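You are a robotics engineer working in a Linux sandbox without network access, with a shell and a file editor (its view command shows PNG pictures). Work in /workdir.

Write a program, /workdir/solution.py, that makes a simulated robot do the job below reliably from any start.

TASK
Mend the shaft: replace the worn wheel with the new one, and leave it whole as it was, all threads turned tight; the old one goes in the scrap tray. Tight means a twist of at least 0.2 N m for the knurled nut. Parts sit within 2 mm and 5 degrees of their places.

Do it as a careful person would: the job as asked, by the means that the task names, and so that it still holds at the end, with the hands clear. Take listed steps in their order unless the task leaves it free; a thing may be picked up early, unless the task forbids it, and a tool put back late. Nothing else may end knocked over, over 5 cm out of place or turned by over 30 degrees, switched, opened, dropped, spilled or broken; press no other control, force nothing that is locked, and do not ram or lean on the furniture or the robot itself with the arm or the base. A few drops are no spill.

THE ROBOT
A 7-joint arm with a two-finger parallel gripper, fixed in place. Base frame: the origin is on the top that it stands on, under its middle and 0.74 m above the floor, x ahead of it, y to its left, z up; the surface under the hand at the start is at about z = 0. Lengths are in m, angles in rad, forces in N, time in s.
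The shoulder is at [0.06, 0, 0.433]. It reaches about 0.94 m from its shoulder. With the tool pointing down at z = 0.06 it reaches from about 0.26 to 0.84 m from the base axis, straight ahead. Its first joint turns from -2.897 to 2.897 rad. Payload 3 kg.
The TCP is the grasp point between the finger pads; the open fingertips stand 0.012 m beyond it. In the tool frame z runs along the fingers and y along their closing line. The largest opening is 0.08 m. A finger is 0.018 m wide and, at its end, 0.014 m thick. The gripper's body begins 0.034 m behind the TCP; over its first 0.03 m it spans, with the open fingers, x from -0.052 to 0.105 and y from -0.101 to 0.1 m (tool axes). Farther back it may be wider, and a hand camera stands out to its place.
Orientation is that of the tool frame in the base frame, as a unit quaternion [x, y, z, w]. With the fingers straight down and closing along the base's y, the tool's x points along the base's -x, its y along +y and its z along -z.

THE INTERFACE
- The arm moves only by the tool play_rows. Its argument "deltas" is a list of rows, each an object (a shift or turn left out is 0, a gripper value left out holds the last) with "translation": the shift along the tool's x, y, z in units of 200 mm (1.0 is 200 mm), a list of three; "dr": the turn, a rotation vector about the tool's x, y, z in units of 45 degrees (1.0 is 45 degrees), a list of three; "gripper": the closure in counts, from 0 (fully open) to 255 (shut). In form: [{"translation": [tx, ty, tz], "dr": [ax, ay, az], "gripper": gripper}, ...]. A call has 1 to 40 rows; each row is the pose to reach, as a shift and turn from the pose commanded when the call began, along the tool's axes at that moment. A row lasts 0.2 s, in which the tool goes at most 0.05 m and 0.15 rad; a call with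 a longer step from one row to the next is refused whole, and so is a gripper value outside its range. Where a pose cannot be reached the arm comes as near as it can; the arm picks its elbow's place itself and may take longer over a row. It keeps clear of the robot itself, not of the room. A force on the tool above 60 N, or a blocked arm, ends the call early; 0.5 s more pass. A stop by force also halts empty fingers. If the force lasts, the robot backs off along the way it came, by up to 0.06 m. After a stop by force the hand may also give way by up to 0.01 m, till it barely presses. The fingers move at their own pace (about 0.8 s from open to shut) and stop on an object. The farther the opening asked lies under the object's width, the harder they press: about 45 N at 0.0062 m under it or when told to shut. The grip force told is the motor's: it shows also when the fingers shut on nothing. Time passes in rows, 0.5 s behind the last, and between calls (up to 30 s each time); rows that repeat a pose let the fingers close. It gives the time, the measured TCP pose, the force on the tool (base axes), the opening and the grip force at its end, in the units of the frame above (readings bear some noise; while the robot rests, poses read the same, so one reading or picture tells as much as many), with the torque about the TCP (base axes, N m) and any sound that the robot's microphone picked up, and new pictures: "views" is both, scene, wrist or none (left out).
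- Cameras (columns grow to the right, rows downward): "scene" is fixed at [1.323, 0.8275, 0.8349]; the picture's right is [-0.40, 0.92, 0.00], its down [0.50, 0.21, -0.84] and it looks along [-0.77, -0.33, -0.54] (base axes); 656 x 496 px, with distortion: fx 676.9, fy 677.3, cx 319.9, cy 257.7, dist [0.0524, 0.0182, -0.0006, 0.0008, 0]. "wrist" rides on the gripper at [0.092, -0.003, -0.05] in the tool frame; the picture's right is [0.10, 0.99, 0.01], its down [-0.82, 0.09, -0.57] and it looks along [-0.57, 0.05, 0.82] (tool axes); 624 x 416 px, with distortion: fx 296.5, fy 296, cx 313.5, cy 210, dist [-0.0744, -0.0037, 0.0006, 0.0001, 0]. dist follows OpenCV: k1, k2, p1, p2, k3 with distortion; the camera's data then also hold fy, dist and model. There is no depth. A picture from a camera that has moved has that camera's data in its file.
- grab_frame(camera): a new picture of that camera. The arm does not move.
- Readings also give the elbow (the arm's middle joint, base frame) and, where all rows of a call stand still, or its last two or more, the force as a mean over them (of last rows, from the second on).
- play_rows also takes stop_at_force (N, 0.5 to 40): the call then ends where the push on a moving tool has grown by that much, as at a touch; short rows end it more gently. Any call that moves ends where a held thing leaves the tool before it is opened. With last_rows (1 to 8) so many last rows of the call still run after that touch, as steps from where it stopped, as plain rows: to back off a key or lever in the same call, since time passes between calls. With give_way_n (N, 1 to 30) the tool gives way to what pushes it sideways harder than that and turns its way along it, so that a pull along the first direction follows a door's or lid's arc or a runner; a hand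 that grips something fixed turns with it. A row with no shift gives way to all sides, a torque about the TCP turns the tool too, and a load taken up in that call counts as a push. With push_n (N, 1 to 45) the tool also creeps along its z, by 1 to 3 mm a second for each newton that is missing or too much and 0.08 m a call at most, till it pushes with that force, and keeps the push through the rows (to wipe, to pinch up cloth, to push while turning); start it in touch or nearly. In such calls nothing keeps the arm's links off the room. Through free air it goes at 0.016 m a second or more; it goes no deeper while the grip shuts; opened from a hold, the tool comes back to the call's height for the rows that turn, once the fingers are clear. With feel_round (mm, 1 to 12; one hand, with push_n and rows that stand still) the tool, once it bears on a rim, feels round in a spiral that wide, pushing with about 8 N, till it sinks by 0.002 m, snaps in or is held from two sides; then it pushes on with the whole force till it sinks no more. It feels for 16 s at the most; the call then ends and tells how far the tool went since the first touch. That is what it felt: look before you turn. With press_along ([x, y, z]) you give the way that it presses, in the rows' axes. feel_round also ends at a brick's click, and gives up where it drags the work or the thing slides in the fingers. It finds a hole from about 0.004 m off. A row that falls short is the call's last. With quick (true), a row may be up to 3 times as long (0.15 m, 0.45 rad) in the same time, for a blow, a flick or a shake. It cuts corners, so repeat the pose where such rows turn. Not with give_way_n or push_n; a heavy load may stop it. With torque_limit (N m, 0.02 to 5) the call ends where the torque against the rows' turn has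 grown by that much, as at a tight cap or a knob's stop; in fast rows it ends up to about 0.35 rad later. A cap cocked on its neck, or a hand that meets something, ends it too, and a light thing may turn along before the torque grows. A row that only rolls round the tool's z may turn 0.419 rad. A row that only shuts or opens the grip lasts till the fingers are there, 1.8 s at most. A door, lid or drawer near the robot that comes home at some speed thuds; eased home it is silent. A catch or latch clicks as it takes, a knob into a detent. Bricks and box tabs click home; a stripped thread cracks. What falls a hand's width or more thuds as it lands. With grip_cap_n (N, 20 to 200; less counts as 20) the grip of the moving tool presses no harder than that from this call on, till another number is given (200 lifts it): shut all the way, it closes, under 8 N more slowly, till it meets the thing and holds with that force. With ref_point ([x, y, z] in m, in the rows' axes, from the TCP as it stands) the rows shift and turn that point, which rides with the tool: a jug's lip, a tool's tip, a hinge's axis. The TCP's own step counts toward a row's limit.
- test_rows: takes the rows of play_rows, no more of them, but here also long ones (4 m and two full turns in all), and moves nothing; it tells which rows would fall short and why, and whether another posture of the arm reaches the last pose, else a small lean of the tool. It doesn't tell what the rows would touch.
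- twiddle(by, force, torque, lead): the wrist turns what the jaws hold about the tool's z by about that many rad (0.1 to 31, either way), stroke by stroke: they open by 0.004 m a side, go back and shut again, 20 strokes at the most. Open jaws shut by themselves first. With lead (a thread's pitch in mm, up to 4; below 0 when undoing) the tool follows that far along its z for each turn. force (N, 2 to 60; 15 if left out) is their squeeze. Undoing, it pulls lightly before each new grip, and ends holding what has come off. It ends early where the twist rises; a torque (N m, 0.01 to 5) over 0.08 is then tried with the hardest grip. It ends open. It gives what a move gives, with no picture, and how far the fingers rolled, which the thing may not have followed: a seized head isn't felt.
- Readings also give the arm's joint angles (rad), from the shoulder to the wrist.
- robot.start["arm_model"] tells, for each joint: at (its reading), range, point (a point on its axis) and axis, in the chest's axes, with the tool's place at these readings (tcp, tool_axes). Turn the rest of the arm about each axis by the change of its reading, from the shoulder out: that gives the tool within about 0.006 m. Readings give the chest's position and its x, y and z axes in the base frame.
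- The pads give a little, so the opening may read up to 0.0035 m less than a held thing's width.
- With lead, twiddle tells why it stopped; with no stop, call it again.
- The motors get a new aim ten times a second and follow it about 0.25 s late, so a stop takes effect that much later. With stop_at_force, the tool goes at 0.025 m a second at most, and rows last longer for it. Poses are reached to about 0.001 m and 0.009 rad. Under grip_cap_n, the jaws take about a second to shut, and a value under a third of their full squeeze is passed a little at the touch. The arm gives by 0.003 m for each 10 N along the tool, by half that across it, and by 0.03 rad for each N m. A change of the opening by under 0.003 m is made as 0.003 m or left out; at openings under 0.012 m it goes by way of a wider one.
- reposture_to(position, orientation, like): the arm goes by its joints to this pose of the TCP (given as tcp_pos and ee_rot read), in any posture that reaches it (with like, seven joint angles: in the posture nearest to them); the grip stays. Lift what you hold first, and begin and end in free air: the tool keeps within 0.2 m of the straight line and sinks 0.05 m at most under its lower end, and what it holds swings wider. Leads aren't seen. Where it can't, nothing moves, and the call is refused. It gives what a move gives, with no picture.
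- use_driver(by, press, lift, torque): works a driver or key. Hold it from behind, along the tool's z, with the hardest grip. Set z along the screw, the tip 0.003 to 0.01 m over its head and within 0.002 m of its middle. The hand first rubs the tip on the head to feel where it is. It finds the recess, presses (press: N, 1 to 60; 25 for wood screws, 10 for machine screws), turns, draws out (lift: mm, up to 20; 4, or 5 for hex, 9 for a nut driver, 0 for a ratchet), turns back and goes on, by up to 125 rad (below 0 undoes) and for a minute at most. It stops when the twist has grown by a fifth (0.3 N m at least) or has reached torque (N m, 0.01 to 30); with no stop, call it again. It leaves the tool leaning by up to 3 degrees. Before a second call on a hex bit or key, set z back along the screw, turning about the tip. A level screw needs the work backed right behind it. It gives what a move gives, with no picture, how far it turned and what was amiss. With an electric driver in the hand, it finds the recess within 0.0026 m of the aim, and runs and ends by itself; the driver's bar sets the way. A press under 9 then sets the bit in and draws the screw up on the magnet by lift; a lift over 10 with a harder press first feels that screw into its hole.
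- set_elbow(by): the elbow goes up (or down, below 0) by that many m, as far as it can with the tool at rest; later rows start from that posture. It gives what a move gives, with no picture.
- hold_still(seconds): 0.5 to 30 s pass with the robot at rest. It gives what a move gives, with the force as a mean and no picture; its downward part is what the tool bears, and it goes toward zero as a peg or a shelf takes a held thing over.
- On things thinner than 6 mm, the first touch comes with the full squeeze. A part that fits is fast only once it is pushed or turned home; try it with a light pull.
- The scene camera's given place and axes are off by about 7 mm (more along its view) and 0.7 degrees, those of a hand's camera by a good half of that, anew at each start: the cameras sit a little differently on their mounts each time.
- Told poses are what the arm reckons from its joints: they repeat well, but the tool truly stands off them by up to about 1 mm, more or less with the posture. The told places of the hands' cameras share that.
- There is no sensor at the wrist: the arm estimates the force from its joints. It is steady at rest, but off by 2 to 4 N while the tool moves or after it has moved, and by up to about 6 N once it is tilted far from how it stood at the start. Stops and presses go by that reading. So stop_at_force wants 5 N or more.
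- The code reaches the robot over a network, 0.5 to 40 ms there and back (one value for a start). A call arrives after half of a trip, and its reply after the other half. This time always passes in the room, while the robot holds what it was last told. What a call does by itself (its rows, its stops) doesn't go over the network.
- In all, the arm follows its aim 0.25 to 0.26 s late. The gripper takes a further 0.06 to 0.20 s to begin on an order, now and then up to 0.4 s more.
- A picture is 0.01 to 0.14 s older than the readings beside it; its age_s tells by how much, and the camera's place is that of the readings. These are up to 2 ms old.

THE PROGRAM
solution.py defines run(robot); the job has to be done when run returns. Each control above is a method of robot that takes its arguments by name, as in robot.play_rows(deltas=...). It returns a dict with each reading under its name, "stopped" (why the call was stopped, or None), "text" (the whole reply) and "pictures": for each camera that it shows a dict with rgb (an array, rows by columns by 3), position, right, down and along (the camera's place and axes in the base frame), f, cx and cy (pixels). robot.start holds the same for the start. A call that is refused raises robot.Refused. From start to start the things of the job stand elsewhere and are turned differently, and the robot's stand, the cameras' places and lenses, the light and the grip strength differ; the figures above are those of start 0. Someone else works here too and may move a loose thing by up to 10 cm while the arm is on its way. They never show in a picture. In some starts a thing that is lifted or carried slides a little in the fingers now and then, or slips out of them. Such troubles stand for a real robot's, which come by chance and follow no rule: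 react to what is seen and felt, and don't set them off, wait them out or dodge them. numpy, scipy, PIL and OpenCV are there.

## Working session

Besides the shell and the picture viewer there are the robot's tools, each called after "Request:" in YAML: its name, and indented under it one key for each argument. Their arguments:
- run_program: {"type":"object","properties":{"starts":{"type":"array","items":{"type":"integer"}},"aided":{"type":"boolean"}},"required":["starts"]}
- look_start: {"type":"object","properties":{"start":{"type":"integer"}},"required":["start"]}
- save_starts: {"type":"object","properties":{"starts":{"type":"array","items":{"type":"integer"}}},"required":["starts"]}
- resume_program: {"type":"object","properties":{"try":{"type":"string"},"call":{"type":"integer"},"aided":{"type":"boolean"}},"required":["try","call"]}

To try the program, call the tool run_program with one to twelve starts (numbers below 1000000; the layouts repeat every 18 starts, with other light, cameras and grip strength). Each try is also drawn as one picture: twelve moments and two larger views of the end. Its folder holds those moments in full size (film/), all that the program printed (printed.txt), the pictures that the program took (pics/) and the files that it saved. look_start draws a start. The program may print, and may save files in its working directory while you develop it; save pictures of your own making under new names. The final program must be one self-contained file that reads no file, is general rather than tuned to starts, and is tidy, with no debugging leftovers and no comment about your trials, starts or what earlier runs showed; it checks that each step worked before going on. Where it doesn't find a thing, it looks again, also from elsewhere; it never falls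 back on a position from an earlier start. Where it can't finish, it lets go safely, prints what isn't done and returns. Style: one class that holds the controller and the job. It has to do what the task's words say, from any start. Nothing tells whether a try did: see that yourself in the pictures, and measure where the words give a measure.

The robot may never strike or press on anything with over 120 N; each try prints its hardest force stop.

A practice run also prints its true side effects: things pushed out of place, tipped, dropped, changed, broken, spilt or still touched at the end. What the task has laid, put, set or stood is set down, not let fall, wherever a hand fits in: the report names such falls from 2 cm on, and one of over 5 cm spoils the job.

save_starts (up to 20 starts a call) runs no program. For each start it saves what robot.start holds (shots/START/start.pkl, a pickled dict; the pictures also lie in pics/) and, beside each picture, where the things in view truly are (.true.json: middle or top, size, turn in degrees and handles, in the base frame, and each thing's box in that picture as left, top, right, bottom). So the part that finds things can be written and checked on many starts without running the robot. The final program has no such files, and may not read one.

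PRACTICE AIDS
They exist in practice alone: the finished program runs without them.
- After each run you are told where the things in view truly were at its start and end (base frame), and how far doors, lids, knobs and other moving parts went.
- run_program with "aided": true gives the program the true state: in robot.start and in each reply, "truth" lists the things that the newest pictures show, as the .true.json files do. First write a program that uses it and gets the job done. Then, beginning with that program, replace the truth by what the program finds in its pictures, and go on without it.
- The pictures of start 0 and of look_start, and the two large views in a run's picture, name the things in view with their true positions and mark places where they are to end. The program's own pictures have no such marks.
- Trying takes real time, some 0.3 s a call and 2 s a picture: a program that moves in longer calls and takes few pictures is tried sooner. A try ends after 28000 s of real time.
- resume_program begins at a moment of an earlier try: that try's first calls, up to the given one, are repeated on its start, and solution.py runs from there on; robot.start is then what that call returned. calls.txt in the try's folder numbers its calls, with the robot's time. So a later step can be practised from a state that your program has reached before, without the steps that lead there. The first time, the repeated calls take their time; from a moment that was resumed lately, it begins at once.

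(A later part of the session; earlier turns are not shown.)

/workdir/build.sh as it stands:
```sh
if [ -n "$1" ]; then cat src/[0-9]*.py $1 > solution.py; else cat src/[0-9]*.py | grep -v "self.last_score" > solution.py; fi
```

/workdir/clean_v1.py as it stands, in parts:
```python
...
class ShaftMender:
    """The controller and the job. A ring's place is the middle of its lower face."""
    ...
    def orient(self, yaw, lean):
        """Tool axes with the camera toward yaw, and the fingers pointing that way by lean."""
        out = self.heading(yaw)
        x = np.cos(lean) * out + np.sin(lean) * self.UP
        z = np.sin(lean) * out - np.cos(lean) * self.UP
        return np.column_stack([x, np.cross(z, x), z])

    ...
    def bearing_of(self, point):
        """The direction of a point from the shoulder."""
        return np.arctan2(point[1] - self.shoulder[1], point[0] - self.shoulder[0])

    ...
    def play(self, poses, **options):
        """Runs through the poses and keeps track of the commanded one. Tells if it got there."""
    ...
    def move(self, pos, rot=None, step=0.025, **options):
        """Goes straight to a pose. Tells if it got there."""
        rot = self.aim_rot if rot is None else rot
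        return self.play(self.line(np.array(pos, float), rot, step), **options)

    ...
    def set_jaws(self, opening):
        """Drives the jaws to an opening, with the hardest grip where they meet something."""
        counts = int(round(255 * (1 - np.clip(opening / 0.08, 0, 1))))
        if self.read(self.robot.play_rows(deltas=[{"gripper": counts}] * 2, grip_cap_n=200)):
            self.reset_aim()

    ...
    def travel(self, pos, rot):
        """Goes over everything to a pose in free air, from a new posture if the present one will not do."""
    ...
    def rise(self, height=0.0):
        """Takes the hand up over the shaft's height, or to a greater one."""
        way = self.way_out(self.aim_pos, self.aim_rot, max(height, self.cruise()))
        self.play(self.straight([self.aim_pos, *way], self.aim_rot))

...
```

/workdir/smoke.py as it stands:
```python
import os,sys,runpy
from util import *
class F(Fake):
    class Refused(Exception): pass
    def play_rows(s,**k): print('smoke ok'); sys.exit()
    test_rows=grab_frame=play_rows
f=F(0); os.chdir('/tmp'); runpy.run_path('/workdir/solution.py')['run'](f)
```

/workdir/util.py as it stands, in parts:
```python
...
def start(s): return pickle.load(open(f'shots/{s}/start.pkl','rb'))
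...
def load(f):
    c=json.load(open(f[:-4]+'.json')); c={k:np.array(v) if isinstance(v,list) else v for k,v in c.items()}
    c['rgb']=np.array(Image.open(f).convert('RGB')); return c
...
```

Request:
run_program:
  starts: [1013,1017]
  aided: true

```text
start 1013: the program ran to its end; ended at 112 s after 133 calls; force stops 0; side effects: none; picture: runs/047_start1013/film.png
truly, at the start (base frame, m): belt pulley middle [0.332, -0.287, 0.036], turned 140.0 degrees; brass spacer middle [0.332, -0.287, 0.051], turned 140.0 degrees; new wheel middle [0.394, -0.174, 0.005], turned 61.0 degrees; brass spacer middle [0.332, -0.287, 0.082], turned 140.0 degrees; ball bearing middle [0.332, -0.287, 0.094], turned 140.0 degrees; end collar middle [0.332, -0.287, 0.106], turned 140.0 degrees; knurled nut middle [0.332, -0.287, 0.119], turned 140.0 degrees; worn wheel middle [0.332, -0.287, 0.066], turned 140.0 degrees
truly, at the end (base frame, m): belt pulley middle [0.332, -0.287, 0.036], turned 140.0 degrees; brass spacer middle [0.332, -0.287, 0.051], turned 140.0 degrees; new wheel middle [0.394, -0.174, 0.005], turned 61.0 degrees; brass spacer middle [0.332, -0.287, 0.082], turned 140.0 degrees; ball bearing middle [0.332, -0.287, 0.094], turned 140.0 degrees; end collar middle [0.332, -0.287, 0.106], turned 140.0 degrees; knurled nut middle [0.332, -0.287, 0.119], turned 140.0 degrees; worn wheel middle [0.332, -0.287, 0.066], turned 140.0 degrees; scrap tray middle [0.127, -0.204, 0.01], turned 124.0 degrees; leaflet middle [0.091, -0.498, 0.122], turned 140.0 degrees

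start 1017: the program ran to its end; ended at 113 s after 133 calls; force stops 0; side effects: none; picture: runs/047_start1017/film.png
truly, at the start (base frame, m): belt pulley middle [0.488, 0.023, 0.034], turned -178.0 degrees; brass spacer middle [0.488, 0.023, 0.049], turned -178.0 degrees; new wheel middle [0.417, 0.155, 0.002], turned 11.0 degrees; brass spacer middle [0.488, 0.023, 0.08], turned -178.0 degrees; ball bearing middle [0.488, 0.023, 0.093], turned -178.0 degrees; end collar middle [0.488, 0.023, 0.104], turned -178.0 degrees; knurled nut middle [0.488, 0.023, 0.118], turned -178.0 degrees; worn wheel middle [0.488, 0.023, 0.064], turned -178.0 degrees; scrap tray top [0.309, 0.007, -0.003], turned -6.0 degrees
truly, at the end (base frame, m): belt pulley middle [0.488, 0.023, 0.034], turned -178.0 degrees; brass spacer middle [0.488, 0.023, 0.049], turned -178.0 degrees; new wheel middle [0.417, 0.155, 0.002], turned 11.0 degrees; brass spacer middle [0.488, 0.023, 0.08], turned -178.0 degrees; ball bearing middle [0.488, 0.023, 0.093], turned -178.0 degrees; end collar middle [0.488, 0.023, 0.104], turned -178.0 degrees; knurled nut middle [0.488, 0.023, 0.118], turned -178.0 degrees; worn wheel middle [0.488, 0.023, 0.064], turned -178.0 degrees; scrap tray top [0.309, 0.007, -0.003], turned -6.0 degrees; scrap tray middle [0.309, 0.007, 0.007], turned -6.0 degrees; leaflet middle [0.588, -0.205, 0.12], turned -176.0 degrees
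```

```bash
cd /workdir && sh build.sh; for s in 1013 1017; do cat runs/047_start$s/log.txt | cut -c1-170; done
```

```text
survey pulley 140.0 0.036 collar 140.0 0.106 nut 140.0 0.119
gap 0.0009222856379146049 pulley 140.0 0.036 collar 140.0 0.106 nut 140.0 0.119
round [1.1 0.6 2.3] [0.01 0.3  0.14] pulley 140.0 0.036 collar 140.0 0.106 nut 140.0 0.119
grip [1.5 0.1 2.4] [0.03 0.37 0.15] pulley 140.0 0.036 collar 140.0 0.106 nut 140.0 0.119
-1 0 163.4 [0.5 0.4 1. ] [-0.08  0.33 -0.18] pulley 140.0 0.036 collar 140.0 0.106 nut 142.0 0.119 
-1 1 165.1 [1.4 0.9 2.3] [ 0.    0.32 -0.15] pulley 140.0 0.036 collar 140.0 0.106 nut 143.0 0.119 
-1 2 167.1 [1.7 0.5 2.2] [ 0.07  0.33 -0.17] pulley 140.0 0.036 collar 140.0 0.106 nut 145.0 0.119 
-1 3 168.6 [1. 1. 1.] [-0.08  0.3  -0.2 ] pulley 140.0 0.036 collar 140.0 0.106 nut 147.0 0.119 
-1 4 170.7 [0.9 0.2 1. ] [-0.07  0.22 -0.16] pulley 140.0 0.036 collar 140.0 0.106 nut 149.0 0.119 
-1 5 172.0 [1.3 0.5 1.3] [ 0.01  0.22 -0.21] pulley 140.0 0.036 collar 140.0 0.106 nut 150.0 0.119 
-1 6 174.0 [0.7 0.5 1.1] [ 0.08  0.38 -0.14] pulley 140.0 0.036 collar 140.0 0.106 nut 152.0 0.119 
-1 7 175.8 [ 1.3 -0.4  0.3] [ 0.06  0.51 -0.18] pulley 140.0 0.036 collar 140.0 0.106 nut 154.0 0.119 
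-1 8 177.3 [0.7 0.1 0.4] [-0.04  0.3  -0.14] pulley 140.0 0.036 collar 140.0 0.106 nut 155.0 0.119 
-1 9 179.1 [0.9 1.4 1.1] [-0.05  0.21 -0.08] pulley 140.0 0.036 collar 140.0 0.106 nut 157.0 0.119 
-1 10 -179.0 [0.3 1.  0.8] [-0.13  0.15  0.  ] pulley 140.0 0.036 collar 140.0 0.106 nut 159.0 0.119 
-1 11 -177.4 [0.6 0.5 1.3] [-0.04  0.18  0.03] pulley 140.0 0.036 collar 140.0 0.106 nut 161.0 0.119 
-1 12 -175.8 [0.8 0.1 2. ] [-0.06  0.13 -0.11] pulley 140.0 0.036 collar 140.0 0.106 nut 163.0 0.12 
-1 13 -173.7 [-0.4  0.9  2. ] [ 0.02  0.02 -0.04] pulley 140.0 0.036 collar 140.0 0.106 nut 164.0 0.12 
1 0 -175.4 [-0.1 -0.5  1. ] [0.12 0.27 0.09] pulley 140.0 0.036 collar 140.0 0.106 nut 163.0 0.12 
1 1 -176.9 [ 0.5 -0.3  0. ] [0.06 0.19 0.19] pulley 140.0 0.036 collar 140.0 0.106 nut 161.0 0.12 
1 2 -178.7 [0.7 0.1 0.8] [0.06 0.11 0.15] pulley 140.0 0.036 collar 140.0 0.106 nut 159.0 0.119 
1 3 179.7 [0.2 0.  2.3] [0.1  0.02 0.18] pulley 140.0 0.036 collar 140.0 0.106 nut 158.0 0.119 
1 4 177.9 [0.2 0.  1.1] [0.01 0.17 0.26] pulley 140.0 0.036 collar 140.0 0.106 nut 156.0 0.119 
1 5 176.4 [0.4 0.  2.2] [0.   0.26 0.34] pulley 140.0 0.036 collar 140.0 0.106 nut 155.0 0.119 
1 6 174.4 [ 0.8 -0.1  1.6] [0.05 0.26 0.21] pulley 140.0 0.036 collar 140.0 0.106 nut 153.0 0.119 
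1 7 172.9 [ 0.6 -1.   2. ] [0.14 0.33 0.35] pulley 140.0 0.036 collar 140.0 0.106 nut 151.0 0.119 
1 8 171.3 [ 1.  -0.1  1.8] [-0.07  0.35  0.37] pulley 140.0 0.036 collar 140.0 0.106 nut 149.0 0.119 
1 9 169.4 [1.1 0.3 2.2] [-0.07  0.25  0.35] pulley 140.0 0.036 collar 140.0 0.106 nut 148.0 0.119 
1 10 167.9 [ 0.4 -0.2  1.7] [0.   0.23 0.25] pulley 140.0 0.036 collar 140.0 0.106 nut 146.0 0.119 
1 11 165.9 [0.  0.  1.6] [0.08 0.08 0.37] pulley 140.0 0.036 collar 140.0 0.106 nut 144.0 0.119 
1 12 164.5 [ 0.5 -0.7  1.4] [0.09 0.26 0.35] pulley 140.0 0.036 collar 140.0 0.106 nut 143.0 0.119 
1 13 163.0 [-0.3 -0.7  1.2] [0.02 0.2  0.28] pulley 140.0 0.036 collar 140.0 0.106 nut 141.0 0.119 
1 14 161.9 [-0.2 -1.3  0.2] [0.04 0.2  0.76] pulley 140.0 0.036 collar 140.0 0.106 nut 140.0 0.119 
1 15 160.1 [ 2.7 -1.6  0.9] [-0.02  0.26  0.67] pulley 140.0 0.036 collar 140.0 0.106 nut 140.0 0.119 
1 16 158.0 [ 0.  -0.2  0.3] [-0.02  0.17  0.66] pulley 140.0 0.036 collar 140.0 0.106 nut 140.0 0.119 
1 17 156.1 [1.3 0.  0.7] [0.06 0.24 0.57] pulley 140.0 0.036 collar 140.0 0.106 nut 140.0 0.119 
1 18 154.5 [ 1.6 -1.2  1.3] [0.16 0.38 0.36] pulley 140.0 0.036 collar 140.0 0.106 nut 140.0 0.119 
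1 19 152.7 [ 0.6 -0.8  0.7] [0.07 0.17 0.39] pulley 140.0 0.036 collar 140.0 0.106 nut 140.0 0.119 
1 20 150.9 [-0.5 -0.8  1.4] [0.07 0.22 0.42] pulley 140.0 0.036 collar 140.0 0.106 nut 140.0 0.119 
1 21 149.0 [0.4 0.2 1.3] [0.12 0.14 0.3 ] pulley 140.0 0.036 collar 140.0 0.106 nut 140.0 0.119 
1 22 147.0 [0.8 0.7 0.8] [-0.02  0.12  0.15] pulley 140.0 0.036 collar 140.0 0.106 nut 140.0 0.119 
1 23 145.2 [1.1 0.8 0.9] [-0.05  0.24  0.08] pulley 140.0 0.036 collar 140.0 0.106 nut 140.0 0.119 
survey pulley -178.0 0.034 collar -178.0 0.104 nut -178.0 0.118
gap 0.0004678829063846923 pulley -178.0 0.034 collar -178.0 0.104 nut -178.0 0.118
round [-1.5  0.1  0.3] [ 0.04 -0.17  0.09] pulley -178.0 0.034 collar -178.0 0.104 nut -178.0 0.118
grip [-2.2  2.7  2. ] [ 0.01 -0.11  0.03] pulley -178.0 0.034 collar -178.0 0.104 nut -178.0 0.118
-1 0 -146.6 [0.  2.6 0.7] [ 0.18  0.08 -0.03] pulley -178.0 0.034 collar -178.0 0.104 nut -178.0 0.118 
-1 1 -144.8 [-3.2  3.   1. ] [-0.06 -0.08  0.21] pulley -178.0 0.034 collar -178.0 0.104 nut -178.0 0.118 
-1 2 -143.2 [-1.2  3.9  1.2] [-0.03 -0.05  0.17] pulley -178.0 0.034 collar -178.0 0.104 nut -178.0 0.118 
-1 3 -141.7 [-1.7  5.   0.1] [-0.1  -0.11 -0.19] pulley -178.0 0.034 collar -178.0 0.104 nut -177.0 0.118 
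-1 4 -140.2 [-0.6  4.7  0.8] [-0.07  0.   -0.14] pulley -178.0 0.034 collar -178.0 0.104 nut -175.0 0.118 
-1 5 -138.2 [-0.9  5.3 -0.7] [-0.05  0.02 -0.19] pulley -178.0 0.034 collar -178.0 0.104 nut -173.0 0.118 
-1 6 -136.6 [-1.1  4.6 -0.3] [ 0.01 -0.1  -0.18] pulley -178.0 0.034 collar -178.0 0.104 nut -172.0 0.118 
-1 7 -135.0 [-1.2  5.6 -0.5] [-0.03  0.06 -0.12] pulley -178.0 0.034 collar -178.0 0.104 nut -170.0 0.118 
-1 8 -133.1 [-1.9  5.1 -0.7] [-0.01  0.   -0.14] pulley -178.0 0.034 collar -178.0 0.104 nut -168.0 0.118 
-1 9 -131.5 [-1.3  5.5  1.3] [-0.09  0.03 -0.08] pulley -178.0 0.034 collar -178.0 0.104 nut -167.0 0.118 
-1 10 -129.7 [-0.3  4.   2.1] [-0.06  0.04 -0.05] pulley -178.0 0.034 collar -178.0 0.104 nut -165.0 0.118 
-1 11 -128.2 [-1.4  4.2  1.1] [ 0.04 -0.07  0.1 ] pulley -178.0 0.034 collar -178.0 0.104 nut -163.0 0.118 
-1 12 -126.1 [-2.   4.1  1.1] [ 0.11 -0.12  0.  ] pulley -178.0 0.034 collar -178.0 0.104 nut -161.0 0.118 
-1 13 -124.5 [-2.6  6.5 -0.9] [-0.14 -0.22 -0.01] pulley -178.0 0.034 collar -178.0 0.104 nut -160.0 0.118 
1 0 -125.7 [-3.4  5.3  0.2] [-0.03 -0.22  0.16] pulley -178.0 0.034 collar -178.0 0.104 nut -161.0 0.118 
1 1 -127.1 [-3.7  5.9 -0.2] [-0.12 -0.23  0.13] pulley -178.0 0.034 collar -178.0 0.104 nut -163.0 0.118 
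1 2 -128.9 [-2.4  5.   0.9] [-0.08 -0.1   0.09] pulley -178.0 0.034 collar -178.0 0.104 nut -164.0 0.118 
1 3 -130.7 [-1.8  5.3  0.3] [-0.21 -0.05  0.14] pulley -178.0 0.034 collar -178.0 0.104 nut -166.0 0.118 
1 4 -132.2 [-1.2  3.7  0.1] [-0.16  0.03  0.15] pulley -178.0 0.034 collar -178.0 0.104 nut -168.0 0.118 
1 5 -134.2 [-1.8  3.6  1.6] [ 0.02 -0.1   0.24] pulley -178.0 0.034 collar -178.0 0.104 nut -170.0 0.118 
1 6 -135.7 [-2.   3.5  0.2] [ 0.03 -0.06  0.22] pulley -178.0 0.034 collar -178.0 0.104 nut -171.0 0.118 
1 7 -137.7 [-2.7  3.9 -1.2] [ 0.03 -0.17  0.3 ] pulley -178.0 0.034 collar -178.0 0.104 nut -173.0 0.118 
1 8 -139.1 [-2.3  4.6 -1.3] [-0.05 -0.22  0.24] pulley -178.0 0.034 collar -178.0 0.104 nut -175.0 0.118 
1 9 -141.0 [-1.9  3.4  1.3] [ 0.06 -0.05  0.22] pulley -178.0 0.034 collar -178.0 0.104 nut -176.0 0.118 
1 10 -142.6 [-1.6  3.8  1.2] [ 0.01 -0.1   0.26] pulley -178.0 0.034 collar -178.0 0.104 nut -178.0 0.118 
1 11 -142.7 [-1.7  3.4  1.4] [-0.04 -0.11  1.04] pulley -178.0 0.034 collar -178.0 0.104 nut -178.0 0.118 
1 12 -145.0 [-3.7  1.5  1.4] [ 0.01 -0.05  1.  ] pulley -178.0 0.034 collar -178.0 0.104 nut -178.0 0.118 
1 13 -146.6 [-3.7  1.5 -0.4] [-0.01  0.01  0.95] pulley -178.0 0.034 collar -178.0 0.104 nut -178.0 0.118 
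1 14 -148.7 [-2.7  2.4  1. ] [-0.08  0.06  0.8 ] pulley -178.0 0.034 collar -178.0 0.104 nut -178.0 0.118 
1 15 -150.2 [-3.4  2.5  0.7] [-0.06  0.09  0.74] pulley -178.0 0.034 collar -178.0 0.104 nut -178.0 0.118 
1 16 -152.5 [-3.7  3.1  0.6] [-0.05 -0.14  0.86] pulley -178.0 0.034 collar -178.0 0.104 nut -178.0 0.118 
1 17 -153.9 [-4.4  4.6  0.5] [-0.1  -0.17  0.84] pulley -178.0 0.034 collar -178.0 0.104 nut -178.0 0.118 
1 18 -155.8 [-4.4  3.4  0.2] [-0.03 -0.1   0.73] pulley -178.0 0.034 collar -178.0 0.104 nut -178.0 0.118 
1 19 -157.5 [-4.   2.9 -0.4] [ 0.   -0.12  0.71] pulley -178.0 0.034 collar -178.0 0.104 nut -178.0 0.118 
1 20 -159.5 [-2.7  2.5  0.5] [-0.06 -0.09  0.59] pulley -178.0 0.034 collar -178.0 0.104 nut -178.0 0.118 
1 21 -161.1 [-3.6  3.5  0.6] [-0.1  -0.01  0.58] pulley -178.0 0.034 collar -178.0 0.104 nut -178.0 0.118 
1 22 -162.9 [-2.7  6.1  0.1] [-0.01 -0.12  0.47] pulley -178.0 0.034 collar -178.0 0.104 nut -178.0 0.118 
1 23 -165.1 [-5.1  4.4  0.1] [-0.15 -0.18  0.33] pulley -178.0 0.034 collar -178.0 0.104 nut -178.0 0.118 
```

```bash
cd /workdir && ls runs/046_start1013/film && python3 - <<'E'
import cv2,glob,numpy as np
rows=[]
for s,(x,y) in (('1013',(278,390)),):
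    fs=sorted(glob.glob(f'runs/046_start{s}/film/*'))
    fs=[f for f in fs if f.endswith(('png','jpg'))]
    a,b=cv2.imread(fs[0]),cv2.imread(fs[11]); print(fs[0],fs[11],a.shape,b.shape)
    cv2.imwrite('v/a.png',np.hstack([a,b]))
E
cat > src/dev_tight.py <<'E'


def run(robot):
    import pickle,zlib,base64
    robot.start.setdefault('arm_model',pickle.loads(zlib.decompress(base64.b64decode(ARM))))
    m=ShaftMender(robot)
    def nut():
        for cam in('scene','wrist'):
            for x in robot.grab_frame(camera=cam).get('truth',[]):
                if x['name']=='knurled nut': return x
    n=nut(); c=np.array(n['centre']); m.axis=c[:2]; m.table=c[2]-0.1224
    rot=m.orient(m.bearing_of(m.axis)+np.pi+0.5,0.0)
    m.set_jaws(0.05); m.travel(c+0.06*m.UP,rot); m.move(c+0.003*m.UP,rot,step=0.004)
    print('nut angle as left',n['yaw'])
    def turn(sign,steps):
        out=[]
        for k in range(steps):
            m.play([(m.aim_pos,m.aim_rot@Rotation.from_euler('z',sign*a).as_matrix()) for a in(0.02,0.04)])
            out.append(m.torque[2])
        return np.array(out)
    zero=np.mean([np.mean(turn(1,3)),np.mean(turn(-1,3))])
    m.set_jaws(0.0)
    t=turn(1,22)-zero; print('tightening on by 50 deg: peak twist %.2f, nut angle %s'%(t.max(),nut()['yaw']))
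    t=turn(-1,8)-zero; print('undoing by 18 deg: twists',np.round(-t,2),'nut angle',nut()['yaw'])
    m.set_jaws(0.06); m.rise()
E
python3 - <<'E'
import pickle,zlib,base64
a=pickle.load(open('/workdir/shots/5/start.pkl','rb'))['arm_model']
open('/workdir/src/dev_tight.py','a').write('\nARM=%r\n'%base64.b64encode(zlib.compress(pickle.dumps(a))).decode())
E
sh build.sh src/dev_tight.py; python3 -c "import solution"
```

```text
00_0s.png
01_22s.png
02_41s.png
03_67s.png
04_136s.png
05_247s.png
06_353s.png
07_436s.png
08_510s.png
09_630s.png
10_800s.png
11_949s.png
runs/046_start1013/film/00_0s.png runs/046_start1013/film/11_949s.png (400, 640, 3) (400, 640, 3)
```

Request:
resume_program:
  try: "046_start1013"
  call: 364
  aided: true

```text
start 1013: the program ran to its end; ended at 995 s after 46 calls; force stops 0; side effects: gs nut was turned back after it was tightened; picture: runs/048_start1013/film.png
truly, at the start (base frame, m): belt pulley middle [0.332, -0.287, 0.036], turned 140.0 degrees; brass spacer middle [0.332, -0.287, 0.051], turned 140.0 degrees; new wheel middle [0.394, -0.174, 0.005], turned 61.0 degrees; brass spacer middle [0.332, -0.287, 0.082], turned 140.0 degrees; ball bearing middle [0.332, -0.287, 0.094], turned 140.0 degrees; end collar middle [0.332, -0.287, 0.106], turned 140.0 degrees; knurled nut middle [0.332, -0.287, 0.119], turned 140.0 degrees; worn wheel middle [0.332, -0.287, 0.066], turned 140.0 degrees
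truly, at the end (base frame, m): belt pulley middle [0.332, -0.288, 0.036], turned 146.0 degrees; brass spacer middle [0.332, -0.288, 0.051], turned 146.0 degrees; new wheel middle [0.332, -0.288, 0.066], turned 17.0 degrees; brass spacer middle [0.332, -0.288, 0.082], turned 147.0 degrees; ball bearing middle [0.332, -0.288, 0.094], turned 149.0 degrees; end collar middle [0.332, -0.288, 0.106], turned 141.0 degrees; knurled nut middle [0.332, -0.287, 0.119], turned -96.0 degrees; worn wheel middle [0.135, -0.213, 0.009], turned 71.0 degrees; scrap tray middle [0.127, -0.204, 0.01], turned 124.0 degrees; leaflet middle [0.091, -0.498, 0.122], turned 140.0 degrees
nut angle as left -113.0
tightening on by 50 deg: peak twist 1.10, nut angle -113.0
undoing by 18 deg: twists [0.3  0.3  0.16 0.28 0.3  0.24 0.19 0.19] nut angle -96.0
```

View /workdir/v/a.png

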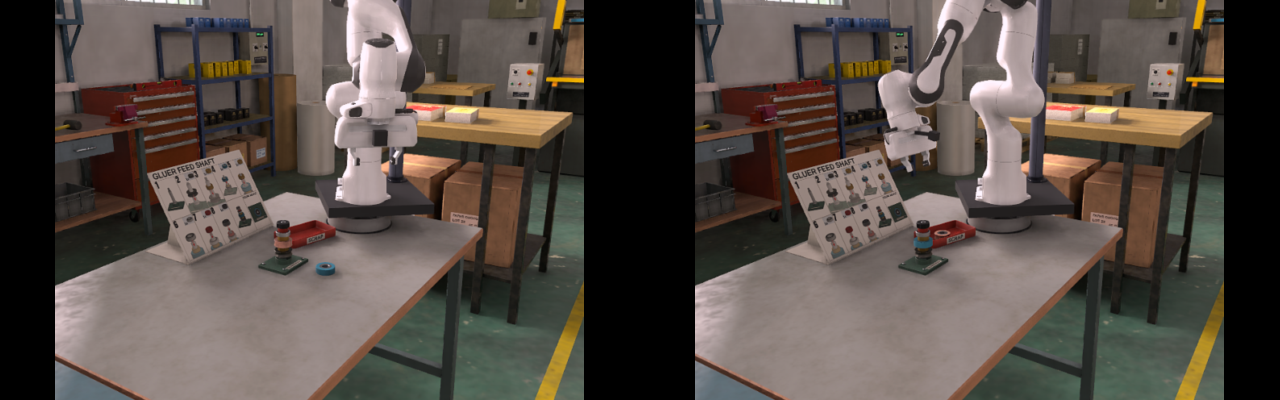

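```bash
cd /workdir && sh build.sh src/dev_tight.py && python3 -c "import solution" && tail -1 runs/046_start69320/calls.txt && tail -1 runs/046_start58211/calls.txt
```

```text
386 912.1 s play_rows
469 1075.7 s play_rows
```

Request:
resume_program:
  try: "046_start69320"
  call: 386
  aided: true

```text
start 69320: the program ran to its end; ended at 956 s after 46 calls; force stops 0; side effects: gs nut was turned back after it was tightened; picture: runs/049_start69320/film.png
truly, at the start (base frame, m): belt pulley middle [0.24, -0.387, 0.039], turned 127.0 degrees; brass spacer middle [0.24, -0.387, 0.053], turned 127.0 degrees; new wheel middle [0.198, -0.302, 0.008], turned 160.0 degrees; brass spacer middle [0.24, -0.387, 0.082], turned 127.0 degrees; ball bearing middle [0.24, -0.387, 0.094], turned 127.0 degrees; end collar middle [0.24, -0.387, 0.106], turned 127.0 degrees; knurled nut middle [0.24, -0.387, 0.119], turned -142.0 degrees; worn wheel middle [0.24, -0.387, 0.067], turned 127.0 degrees; scrap tray top [0.04, -0.266, 0.004], turned 139.0 degrees; leaflet middle [0.068, -0.597, 0.133], turned 129.0 degrees; scrap tray middle [0.04, -0.266, 0.014], turned 139.0 degrees
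truly, at the end (base frame, m): belt pulley middle [0.24, -0.387, 0.039], turned 127.0 degrees; brass spacer middle [0.24, -0.387, 0.053], turned 128.0 degrees; new wheel middle [0.239, -0.387, 0.067], turned 73.0 degrees; brass spacer middle [0.239, -0.387, 0.082], turned -157.0 degrees; ball bearing middle [0.24, -0.388, 0.094], turned 128.0 degrees; end collar middle [0.239, -0.387, 0.106], turned 128.0 degrees; knurled nut middle [0.24, -0.387, 0.119], turned 107.0 degrees; worn wheel middle [0.041, -0.266, 0.012], turned 98.0 degrees; leaflet middle [0.068, -0.597, 0.133], turned 129.0 degrees; scrap tray middle [0.04, -0.266, 0.014], turned 139.0 degrees
nut angle as left 89.0
tightening on by 50 deg: peak twist 1.11, nut angle 89.0
undoing by 18 deg: twists [0.26 0.25 0.24 0.2  0.18 0.16 0.15 0.1 ] nut angle 107.0
```

Request:
resume_program:
  try: "046_start58211"
  call: 469
  aided: true

```text
start 58211: the program ran to its end; ended at 1120 s after 46 calls; force stops 0; side effects: none; picture: runs/050_start58211/film.png
truly, at the start (base frame, m): belt pulley middle [0.444, 0.042, 0.035], turned -166.0 degrees; brass spacer middle [0.444, 0.042, 0.049], turned -166.0 degrees; new wheel middle [0.429, -0.049, 0.003], turned 170.0 degrees; brass spacer middle [0.444, 0.042, 0.08], turned -166.0 degrees; ball bearing middle [0.444, 0.042, 0.093], turned -166.0 degrees; end collar middle [0.444, 0.042, 0.104], turned -166.0 degrees; knurled nut middle [0.444, 0.042, 0.119], turned 66.0 degrees; worn wheel middle [0.444, 0.042, 0.065], turned -166.0 degrees; scrap tray top [0.255, -0.069, -0.002], turned -162.0 degrees; leaflet middle [0.591, -0.23, 0.13], turned -164.0 degrees
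truly, at the end (base frame, m): belt pulley middle [0.444, 0.042, 0.035], turned -166.0 degrees; brass spacer middle [0.444, 0.042, 0.049], turned -164.0 degrees; new wheel middle [0.444, 0.042, 0.065], turned -156.0 degrees; brass spacer middle [0.444, 0.042, 0.08], turned 175.0 degrees; ball bearing middle [0.444, 0.042, 0.093], turned -159.0 degrees; end collar middle [0.444, 0.042, 0.104], turned -166.0 degrees; knurled nut middle [0.444, 0.042, 0.118], turned -100.0 degrees; worn wheel middle [0.26, -0.065, 0.007], turned 139.0 degrees; scrap tray top [0.255, -0.069, -0.002], turned -162.0 degrees; scrap tray middle [0.255, -0.069, 0.007], turned -162.0 degrees; leaflet middle [0.591, -0.23, 0.13], turned -164.0 degrees
nut angle as left -115.0
tightening on by 50 deg: peak twist 1.40, nut angle -115.0
undoing by 18 deg: twists [-0.09  0.22  0.27  0.23  0.31  0.2   0.04  0.19] nut angle -100.0
```

```bash
cd /workdir && sh build.sh && md5sum solution.py clean_v1.py && python3 smoke.py
```

```text
3111e20101237b63b2f13078846104b1  solution.py
3111e20101237b63b2f13078846104b1  clean_v1.py
smoke ok
```

```bash
cd /workdir && cmp solution.py runs/046_start70437/solution.py && echo same; python3 -c "print([s%18 for s in [90005,90115,90224,90334,90443,90552,90662,90771,90880,90993]])"
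```

```text
same
[5, 7, 8, 10, 11, 12, 14, 15, 16, 3]
```

Request:
run_program:
  starts: [90005,90115,90224,90334,90443,90552,90662,90771,90880,90993]

```text
start 90005: the program ran to its end; ended at 950 s after 382 calls; force stops 0; side effects: none; picture: runs/051_start90005/film.png
truly, at the start (base frame, m): belt pulley middle [0.332, -0.287, 0.036], turned 140.0 degrees; brass spacer middle [0.332, -0.287, 0.051], turned 140.0 degrees; new wheel middle [0.394, -0.174, 0.005], turned 61.0 degrees; brass spacer middle [0.332, -0.287, 0.082], turned 140.0 degrees; ball bearing middle [0.332, -0.287, 0.094], turned 140.0 degrees; end collar middle [0.332, -0.287, 0.106], turned 141.0 degrees; knurled nut middle [0.332, -0.287, 0.119], turned 140.0 degrees; worn wheel middle [0.332, -0.287, 0.066], turned 140.0 degrees; scrap tray top [0.127, -0.204, 0.0], turned 124.0 degrees; leaflet middle [0.091, -0.498, 0.122], turned 140.0 degrees; scrap tray middle [0.127, -0.204, 0.01], turned 124.0 degrees
truly, at the end (base frame, m): belt pulley middle [0.332, -0.288, 0.036], turned 141.0 degrees; brass spacer middle [0.332, -0.288, 0.051], turned 141.0 degrees; new wheel middle [0.332, -0.288, 0.066], turned -3.0 degrees; brass spacer middle [0.332, -0.288, 0.082], turned 141.0 degrees; ball bearing middle [0.332, -0.288, 0.094], turned 141.0 degrees; end collar middle [0.333, -0.288, 0.106], turned 149.0 degrees; knurled nut middle [0.332, -0.287, 0.119], turned 38.0 degrees; worn wheel middle [0.134, -0.213, 0.009], turned 78.0 degrees; scrap tray top [0.126, -0.203, 0.0], turned 124.0 degrees; scrap tray middle [0.126, -0.203, 0.01], turned 124.0 degrees; leaflet middle [0.091, -0.498, 0.122], turned 140.0 degrees
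Trouble: the collar slipped out of the fingers.
The shaft is mended.

start 90115: the program ran to its end; ended at 970 s after 399 calls; force stops 0; side effects: none; picture: runs/051_start90115/film.png
truly, at the start (base frame, m): belt pulley middle [0.599, 0.494, 0.037], turned 47.0 degrees; brass spacer middle [0.599, 0.494, 0.051], turned 47.0 degrees; new wheel middle [0.677, 0.388, 0.006], turned -84.0 degrees; brass spacer middle [0.599, 0.494, 0.081], turned 47.0 degrees; ball bearing middle [0.599, 0.494, 0.093], turned 47.0 degrees; end collar middle [0.599, 0.494, 0.104], turned 47.0 degrees; knurled nut middle [0.599, 0.494, 0.119], turned -28.0 degrees; worn wheel middle [0.599, 0.494, 0.066], turned 47.0 degrees; scrap tray top [0.663, 0.603, 0.001], turned -40.0 degrees; leaflet middle [0.376, 0.642, 0.136], turned 44.0 degrees
truly, at the end (base frame, m): belt pulley middle [0.6, 0.494, 0.037], turned 47.0 degrees; brass spacer middle [0.6, 0.494, 0.051], turned 47.0 degrees; new wheel middle [0.599, 0.494, 0.066], turned -59.0 degrees; brass spacer middle [0.599, 0.494, 0.081], turned 45.0 degrees; ball bearing middle [0.599, 0.494, 0.093], turned 72.0 degrees; end collar middle [0.599, 0.494, 0.104], turned -164.0 degrees; knurled nut middle [0.599, 0.494, 0.118], turned 113.0 degrees; worn wheel middle [0.625, 0.608, 0.009], turned -60.0 degrees; scrap tray top [0.664, 0.603, 0.001], turned -40.0 degrees; scrap tray middle [0.664, 0.603, 0.01], turned -40.0 degrees; leaflet middle [0.376, 0.642, 0.136], turned 44.0 degrees
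Trouble: the bearing slipped out of the fingers.
The shaft is mended.

start 90224: the program ran to its end; ended at 914 s after 355 calls; force stops 0; side effects: none; picture: runs/051_start90224/film.png
truly, at the start (base frame, m): belt pulley middle [0.491, 0.054, 0.041], turned -175.0 degrees; brass spacer middle [0.491, 0.054, 0.056], turned -175.0 degrees; new wheel middle [0.284, 0.218, 0.008], turned 180.0 degrees; brass spacer middle [0.491, 0.054, 0.088], turned -175.0 degrees; ball bearing middle [0.491, 0.054, 0.101], turned -175.0 degrees; end collar middle [0.491, 0.054, 0.112], turned -175.0 degrees; knurled nut middle [0.491, 0.054, 0.13], turned -126.0 degrees; worn wheel middle [0.491, 0.054, 0.072], turned -175.0 degrees; scrap tray top [0.276, -0.036, 0.004], turned -172.0 degrees; leaflet middle [0.61, -0.141, 0.123], turned 169.0 degrees; scrap tray middle [0.276, -0.036, 0.014], turned -172.0 degrees
truly, at the end (base frame, m): belt pulley middle [0.491, 0.054, 0.041], turned -175.0 degrees; new wheel middle [0.491, 0.054, 0.072], turned -172.0 degrees; brass spacer middle [0.491, 0.054, 0.088], turned -158.0 degrees; ball bearing middle [0.491, 0.053, 0.101], turned -161.0 degrees; end collar middle [0.491, 0.054, 0.112], turned -175.0 degrees; knurled nut middle [0.491, 0.054, 0.127], turned -15.0 degrees; worn wheel middle [0.275, -0.017, 0.012], turned 114.0 degrees; scrap tray top [0.276, -0.036, 0.004], turned -172.0 degrees; scrap tray middle [0.276, -0.036, 0.014], turned -172.0 degrees; leaflet middle [0.61, -0.141, 0.123], turned 169.0 degrees
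The shaft is mended.

start 90334: the program ran to its end; ended at 933 s after 391 calls; force stops 0; side effects: none; picture: runs/051_start90334/film.png
truly, at the start (base frame, m): belt pulley middle [0.486, 0.196, 0.034], turned 9.0 degrees; brass spacer middle [0.486, 0.196, 0.048], turned 9.0 degrees; new wheel middle [0.549, 0.303, 0.003], turned -47.0 degrees; brass spacer middle [0.486, 0.196, 0.078], turned 9.0 degrees; ball bearing middle [0.486, 0.196, 0.091], turned 9.0 degrees; end collar middle [0.486, 0.196, 0.102], turned 9.0 degrees; knurled nut middle [0.486, 0.196, 0.115], turned 9.0 degrees; worn wheel middle [0.486, 0.196, 0.063], turned 9.0 degrees; scrap tray top [0.696, 0.298, -0.002], turned 15.0 degrees; leaflet middle [0.399, 0.46, 0.134], turned 14.0 degrees
truly, at the end (base frame, m): 
Trouble: the worn wheel slipped out of the fingers.
The shaft is mended.

start 90443: the program ran to its end; ended at 951 s after 365 calls; force stops 0; side effects: none; picture: runs/051_start90443/film.png
truly, at the start (base frame, m): belt pulley middle [0.475, -0.061, 0.037], turned 167.0 degrees; brass spacer middle [0.475, -0.061, 0.051], turned 167.0 degrees; new wheel middle [0.378, 0.117, 0.005], turned 65.0 degrees; brass spacer middle [0.475, -0.061, 0.082], turned 167.0 degrees; ball bearing middle [0.475, -0.061, 0.094], turned 167.0 degrees; end collar middle [0.475, -0.061, 0.106], turned 167.0 degrees; knurled nut middle [0.475, -0.061, 0.119], turned 167.0 degrees; worn wheel middle [0.475, -0.061, 0.066], turned 167.0 degrees; scrap tray top [0.252, -0.075, 0.0], turned 174.0 degrees
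truly, at the end (base frame, m): belt pulley middle [0.475, -0.061, 0.037], turned 169.0 degrees; brass spacer middle [0.475, -0.061, 0.051], turned 169.0 degrees; new wheel middle [0.475, -0.061, 0.066], turned -6.0 degrees; brass spacer middle [0.475, -0.061, 0.082], turned 109.0 degrees; ball bearing middle [0.475, -0.061, 0.094], turned 156.0 degrees; end collar middle [0.475, -0.061, 0.106], turned 166.0 degrees; knurled nut middle [0.475, -0.061, 0.119], turned 114.0 degrees; worn wheel middle [0.264, -0.076, 0.009], turned 112.0 degrees; scrap tray top [0.252, -0.075, 0.0], turned 174.0 degrees; scrap tray middle [0.252, -0.075, 0.01], turned 174.0 degrees; leaflet middle [0.32, -0.318, 0.129], turned 171.0 degrees
The shaft is mended.

start 90552: the program ran to its end; ended at 787 s after 346 calls; force stops 0; side effects: none; picture: runs/051_start90552/film.png
truly, at the start (base frame, m): belt pulley middle [0.406, 0.028, 0.037], turned 169.0 degrees; brass spacer middle [0.406, 0.028, 0.051], turned 169.0 degrees; new wheel middle [0.199, 0.259, 0.004], turned -178.0 degrees; brass spacer middle [0.406, 0.028, 0.083], turned 169.0 degrees; ball bearing middle [0.406, 0.028, 0.096], turned 169.0 degrees; end collar middle [0.406, 0.028, 0.108], turned 169.0 degrees; knurled nut middle [0.406, 0.028, 0.125], turned 111.0 degrees; worn wheel middle [0.406, 0.028, 0.067], turned 169.0 degrees; scrap tray top [0.259, -0.003, -0.001], turned 112.0 degrees
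truly, at the end (base frame, m): belt pulley middle [0.407, 0.028, 0.037], turned 169.0 degrees; brass spacer middle [0.406, 0.028, 0.051], turned 169.0 degrees; new wheel middle [0.406, 0.028, 0.067], turned 126.0 degrees; brass spacer middle [0.406, 0.028, 0.083], turned 169.0 degrees; ball bearing middle [0.407, 0.028, 0.096], turned -85.0 degrees; end collar middle [0.406, 0.028, 0.108], turned 124.0 degrees; knurled nut middle [0.406, 0.028, 0.122], turned 8.0 degrees; worn wheel middle [0.259, -0.003, 0.007], turned 164.0 degrees; scrap tray top [0.259, -0.003, -0.001], turned 112.0 degrees; scrap tray middle [0.259, -0.003, 0.008], turned 112.0 degrees; leaflet middle [0.396, -0.262, 0.134], turned 171.0 degrees
The shaft is mended.

start 90662: the program ran to its end; ended at 826 s after 351 calls; force stops 0; side effects: none; picture: runs/051_start90662/film.png
truly, at the start (base frame, m): belt pulley middle [0.389, -0.132, 0.036], turned 174.0 degrees; new wheel middle [0.323, -0.036, 0.004], turned 131.0 degrees; brass spacer middle [0.389, -0.132, 0.082], turned 174.0 degrees; ball bearing middle [0.389, -0.132, 0.095], turned 174.0 degrees; end collar middle [0.389, -0.132, 0.106], turned 174.0 degrees; knurled nut middle [0.389, -0.132, 0.122], turned -125.0 degrees; worn wheel middle [0.389, -0.132, 0.066], turned 174.0 degrees; scrap tray top [0.167, -0.187, -0.001], turned 160.0 degrees
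truly, at the end (base frame, m): belt pulley middle [0.389, -0.132, 0.036], turned 174.0 degrees; new wheel middle [0.389, -0.132, 0.066], turned 11.0 degrees; brass spacer middle [0.388, -0.132, 0.082], turned 175.0 degrees; ball bearing middle [0.389, -0.132, 0.095], turned 172.0 degrees; end collar middle [0.388, -0.132, 0.106], turned 113.0 degrees; knurled nut middle [0.389, -0.132, 0.12], turned 81.0 degrees; worn wheel middle [0.17, -0.188, 0.008], turned 151.0 degrees; scrap tray top [0.167, -0.187, -0.001], turned 160.0 degrees; scrap tray middle [0.167, -0.187, 0.009], turned 160.0 degrees; leaflet middle [0.5, -0.383, 0.133], turned 170.0 degrees
The shaft is mended.

start 90771: the program ran to its end; ended at 865 s after 351 calls; force stops 0; side effects: none; picture: runs/051_start90771/film.png
truly, at the start (base frame, m): belt pulley middle [0.397, -0.312, 0.034], turned 131.0 degrees; brass spacer middle [0.397, -0.312, 0.048], turned 131.0 degrees; new wheel middle [0.399, -0.157, 0.003], turned 107.0 degrees; brass spacer middle [0.397, -0.312, 0.078], turned 131.0 degrees; ball bearing middle [0.397, -0.312, 0.09], turned 131.0 degrees; end collar middle [0.397, -0.312, 0.102], turned 131.0 degrees; knurled nut middle [0.397, -0.312, 0.115], turned 131.0 degrees; worn wheel middle [0.397, -0.312, 0.063], turned 131.0 degrees; scrap tray top [0.204, -0.196, -0.001], turned 119.0 degrees
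truly, at the end (base frame, m): belt pulley middle [0.397, -0.312, 0.034], turned 131.0 degrees; brass spacer middle [0.397, -0.312, 0.048], turned 130.0 degrees; new wheel middle [0.397, -0.312, 0.063], turned 59.0 degrees; brass spacer middle [0.396, -0.312, 0.078], turned 129.0 degrees; ball bearing middle [0.397, -0.312, 0.09], turned 121.0 degrees; end collar middle [0.396, -0.312, 0.102], turned 128.0 degrees; knurled nut middle [0.397, -0.312, 0.115], turned -65.0 degrees; worn wheel middle [0.206, -0.197, 0.008], turned -173.0 degrees; scrap tray top [0.204, -0.196, -0.001], turned 119.0 degrees; scrap tray middle [0.204, -0.196, 0.01], turned 119.0 degrees; leaflet middle [0.122, -0.422, 0.121], turned 139.0 degrees
The shaft is mended.

start 90880: the program ran to its end; ended at 767 s after 317 calls; force stops 0; side effects: none; picture: runs/051_start90880/film.png
truly, at the start (base frame, m): belt pulley middle [0.249, 0.403, 0.031], turned 59.0 degrees; brass spacer middle [0.249, 0.403, 0.045], turned 59.0 degrees; new wheel middle [0.43, 0.534, -0.001], turned -77.0 degrees; brass spacer middle [0.249, 0.403, 0.076], turned 59.0 degrees; ball bearing middle [0.249, 0.403, 0.088], turned 59.0 degrees; end collar middle [0.249, 0.403, 0.1], turned 59.0 degrees; knurled nut middle [0.249, 0.403, 0.114], turned -31.0 degrees; worn wheel middle [0.249, 0.403, 0.06], turned 59.0 degrees; scrap tray top [0.296, 0.622, -0.006], turned 53.0 degrees; scrap tray middle [0.296, 0.622, 0.005], turned 53.0 degrees
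truly, at the end (base frame, m): belt pulley middle [0.249, 0.403, 0.031], turned 59.0 degrees; new wheel middle [0.249, 0.403, 0.06], turned 38.0 degrees; brass spacer middle [0.249, 0.403, 0.076], turned 59.0 degrees; ball bearing middle [0.249, 0.403, 0.088], turned 50.0 degrees; end collar middle [0.249, 0.403, 0.1], turned 53.0 degrees; knurled nut middle [0.249, 0.403, 0.113], turned -43.0 degrees; worn wheel middle [0.295, 0.622, 0.003], turned -11.0 degrees; scrap tray top [0.296, 0.623, -0.006], turned 53.0 degrees; scrap tray middle [0.296, 0.623, 0.005], turned 53.0 degrees; leaflet middle [0.02, 0.585, 0.125], turned 59.0 degrees
The shaft is mended.

start 90993: the program ran to its end; ended at 988 s after 443 calls; force stops 0; side effects: none; picture: runs/051_start90993/film.png
truly, at the start (base frame, m): belt pulley middle [0.498, -0.017, 0.04], turned 168.0 degrees; brass spacer middle [0.498, -0.017, 0.055], turned 168.0 degrees; new wheel middle [0.524, 0.112, 0.008], turned 83.0 degrees; brass spacer middle [0.498, -0.017, 0.086], turned 168.0 degrees; ball bearing middle [0.498, -0.017, 0.098], turned 168.0 degrees; end collar middle [0.498, -0.017, 0.11], turned 168.0 degrees; knurled nut middle [0.498, -0.017, 0.126], turned -47.0 degrees; worn wheel middle [0.498, -0.017, 0.07], turned 168.0 degrees; scrap tray top [0.342, 0.096, 0.003], turned 172.0 degrees; leaflet middle [0.456, -0.239, 0.139], turned 167.0 degrees
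truly, at the end (base frame, m): belt pulley middle [0.498, -0.017, 0.04], turned 167.0 degrees; brass spacer middle [0.498, -0.017, 0.055], turned 166.0 degrees; new wheel middle [0.498, -0.017, 0.07], turned 66.0 degrees; brass spacer middle [0.498, -0.017, 0.086], turned -179.0 degrees; ball bearing middle [0.498, -0.017, 0.098], turned 154.0 degrees; end collar middle [0.498, -0.018, 0.11], turned 3.0 degrees; knurled nut middle [0.498, -0.017, 0.124], turned -153.0 degrees; worn wheel middle [0.341, 0.096, 0.012], turned 143.0 degrees; scrap tray top [0.342, 0.096, 0.003], turned 172.0 degrees; scrap tray middle [0.342, 0.096, 0.013], turned 172.0 degrees; leaflet middle [0.456, -0.239, 0.139], turned 167.0 degrees
Trouble: the bearing slipped out of the fingers.
Trouble: the fingers missed the bearing.
The shaft is mended.
```

View /workdir/runs/051_start90334/film.png

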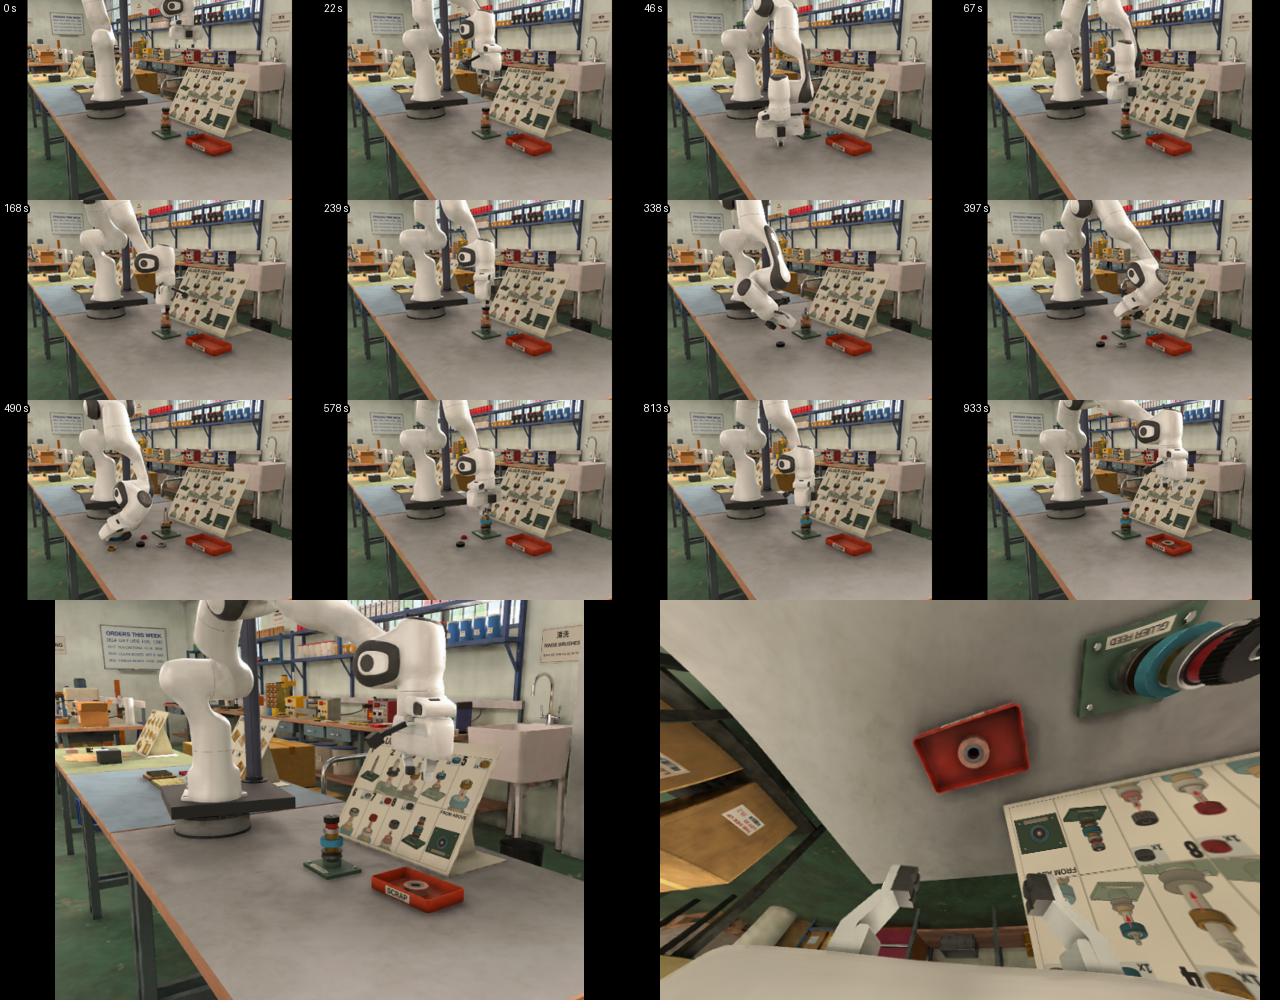

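```bash
cd /workdir; cat runs/051_start90334/printed.txt; tail -4 runs/051_start90334/calls.txt; ls runs/051_start90334/pics | tail -8; ls runs/051_start90334/film
```

```text
Trouble: the worn wheel slipped out of the fingers.
The shaft is mended.
388 928.4 s grab_frame
389 929.2 s play_rows
390 930.9 s play_rows
391 933.2 s play_rows
345_wrist.json
345_wrist.png
407_wrist.json
407_wrist.png
416_wrist.json
416_wrist.png
425_wrist.json
425_wrist.png
00_0s.png
01_22s.png
02_46s.png
03_67s.png
04_168s.png
05_239s.png
06_338s.png
07_397s.png
08_490s.png
09_578s.png
10_813s.png
11_933s.png
```

```bash
cd /workdir && cat > solution.py <<'E'
def run(robot):
    for x in robot.grab_frame(camera="scene").get("truth", []):
        print(x["name"], x.get("centre", x.get("top")), "tilt", x.get("tilt"))
E
```

```text
(no output)
```

Request:
resume_program:
  try: "051_start90334"
  call: 391
  aided: true

```text
start 90334: the program ran to its end; ended at 933 s after 1 calls; force stops 0; side effects: none; picture: runs/052_start90334/film.png
truly, at the start (base frame, m): belt pulley middle [0.486, 0.196, 0.034], turned 9.0 degrees; brass spacer middle [0.486, 0.196, 0.048], turned 9.0 degrees; new wheel middle [0.549, 0.303, 0.003], turned -47.0 degrees; brass spacer middle [0.486, 0.196, 0.078], turned 9.0 degrees; ball bearing middle [0.486, 0.196, 0.091], turned 9.0 degrees; end collar middle [0.486, 0.196, 0.102], turned 9.0 degrees; knurled nut middle [0.486, 0.196, 0.115], turned 9.0 degrees; worn wheel middle [0.486, 0.196, 0.063], turned 9.0 degrees; scrap tray top [0.696, 0.298, -0.002], turned 15.0 degrees; leaflet middle [0.399, 0.46, 0.134], turned 14.0 degrees
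truly, at the end (base frame, m):
```

```bash
cd /workdir && sh build.sh && cmp solution.py runs/051_start90993/solution.py && echo "final file restored, identical to the tested one" && python3 smoke.py; grep -l slipped runs/04[56]_*/printed.txt runs/051_*/printed.txt | wc -l; cat runs/04[56]_*/printed.txt runs/051_*/printed.txt | sort | uniq -c
```

```text
final file restored, identical to the tested one
smoke ok
15
     34 The shaft is mended.
      3 Trouble: the bearing slipped out of the fingers.
      2 Trouble: the collar slipped out of the fingers.
      1 Trouble: the fingers missed the bearing.
      1 Trouble: the new wheel has shifted in the fingers.
      8 Trouble: the new wheel slipped out of the fingers.
      1 Trouble: the nut slipped out of the fingers.
      1 Trouble: the spacer is not where it was.
      6 Trouble: the spacer slipped out of the fingers.
      2 Trouble: the worn wheel slipped out of the fingers.
```

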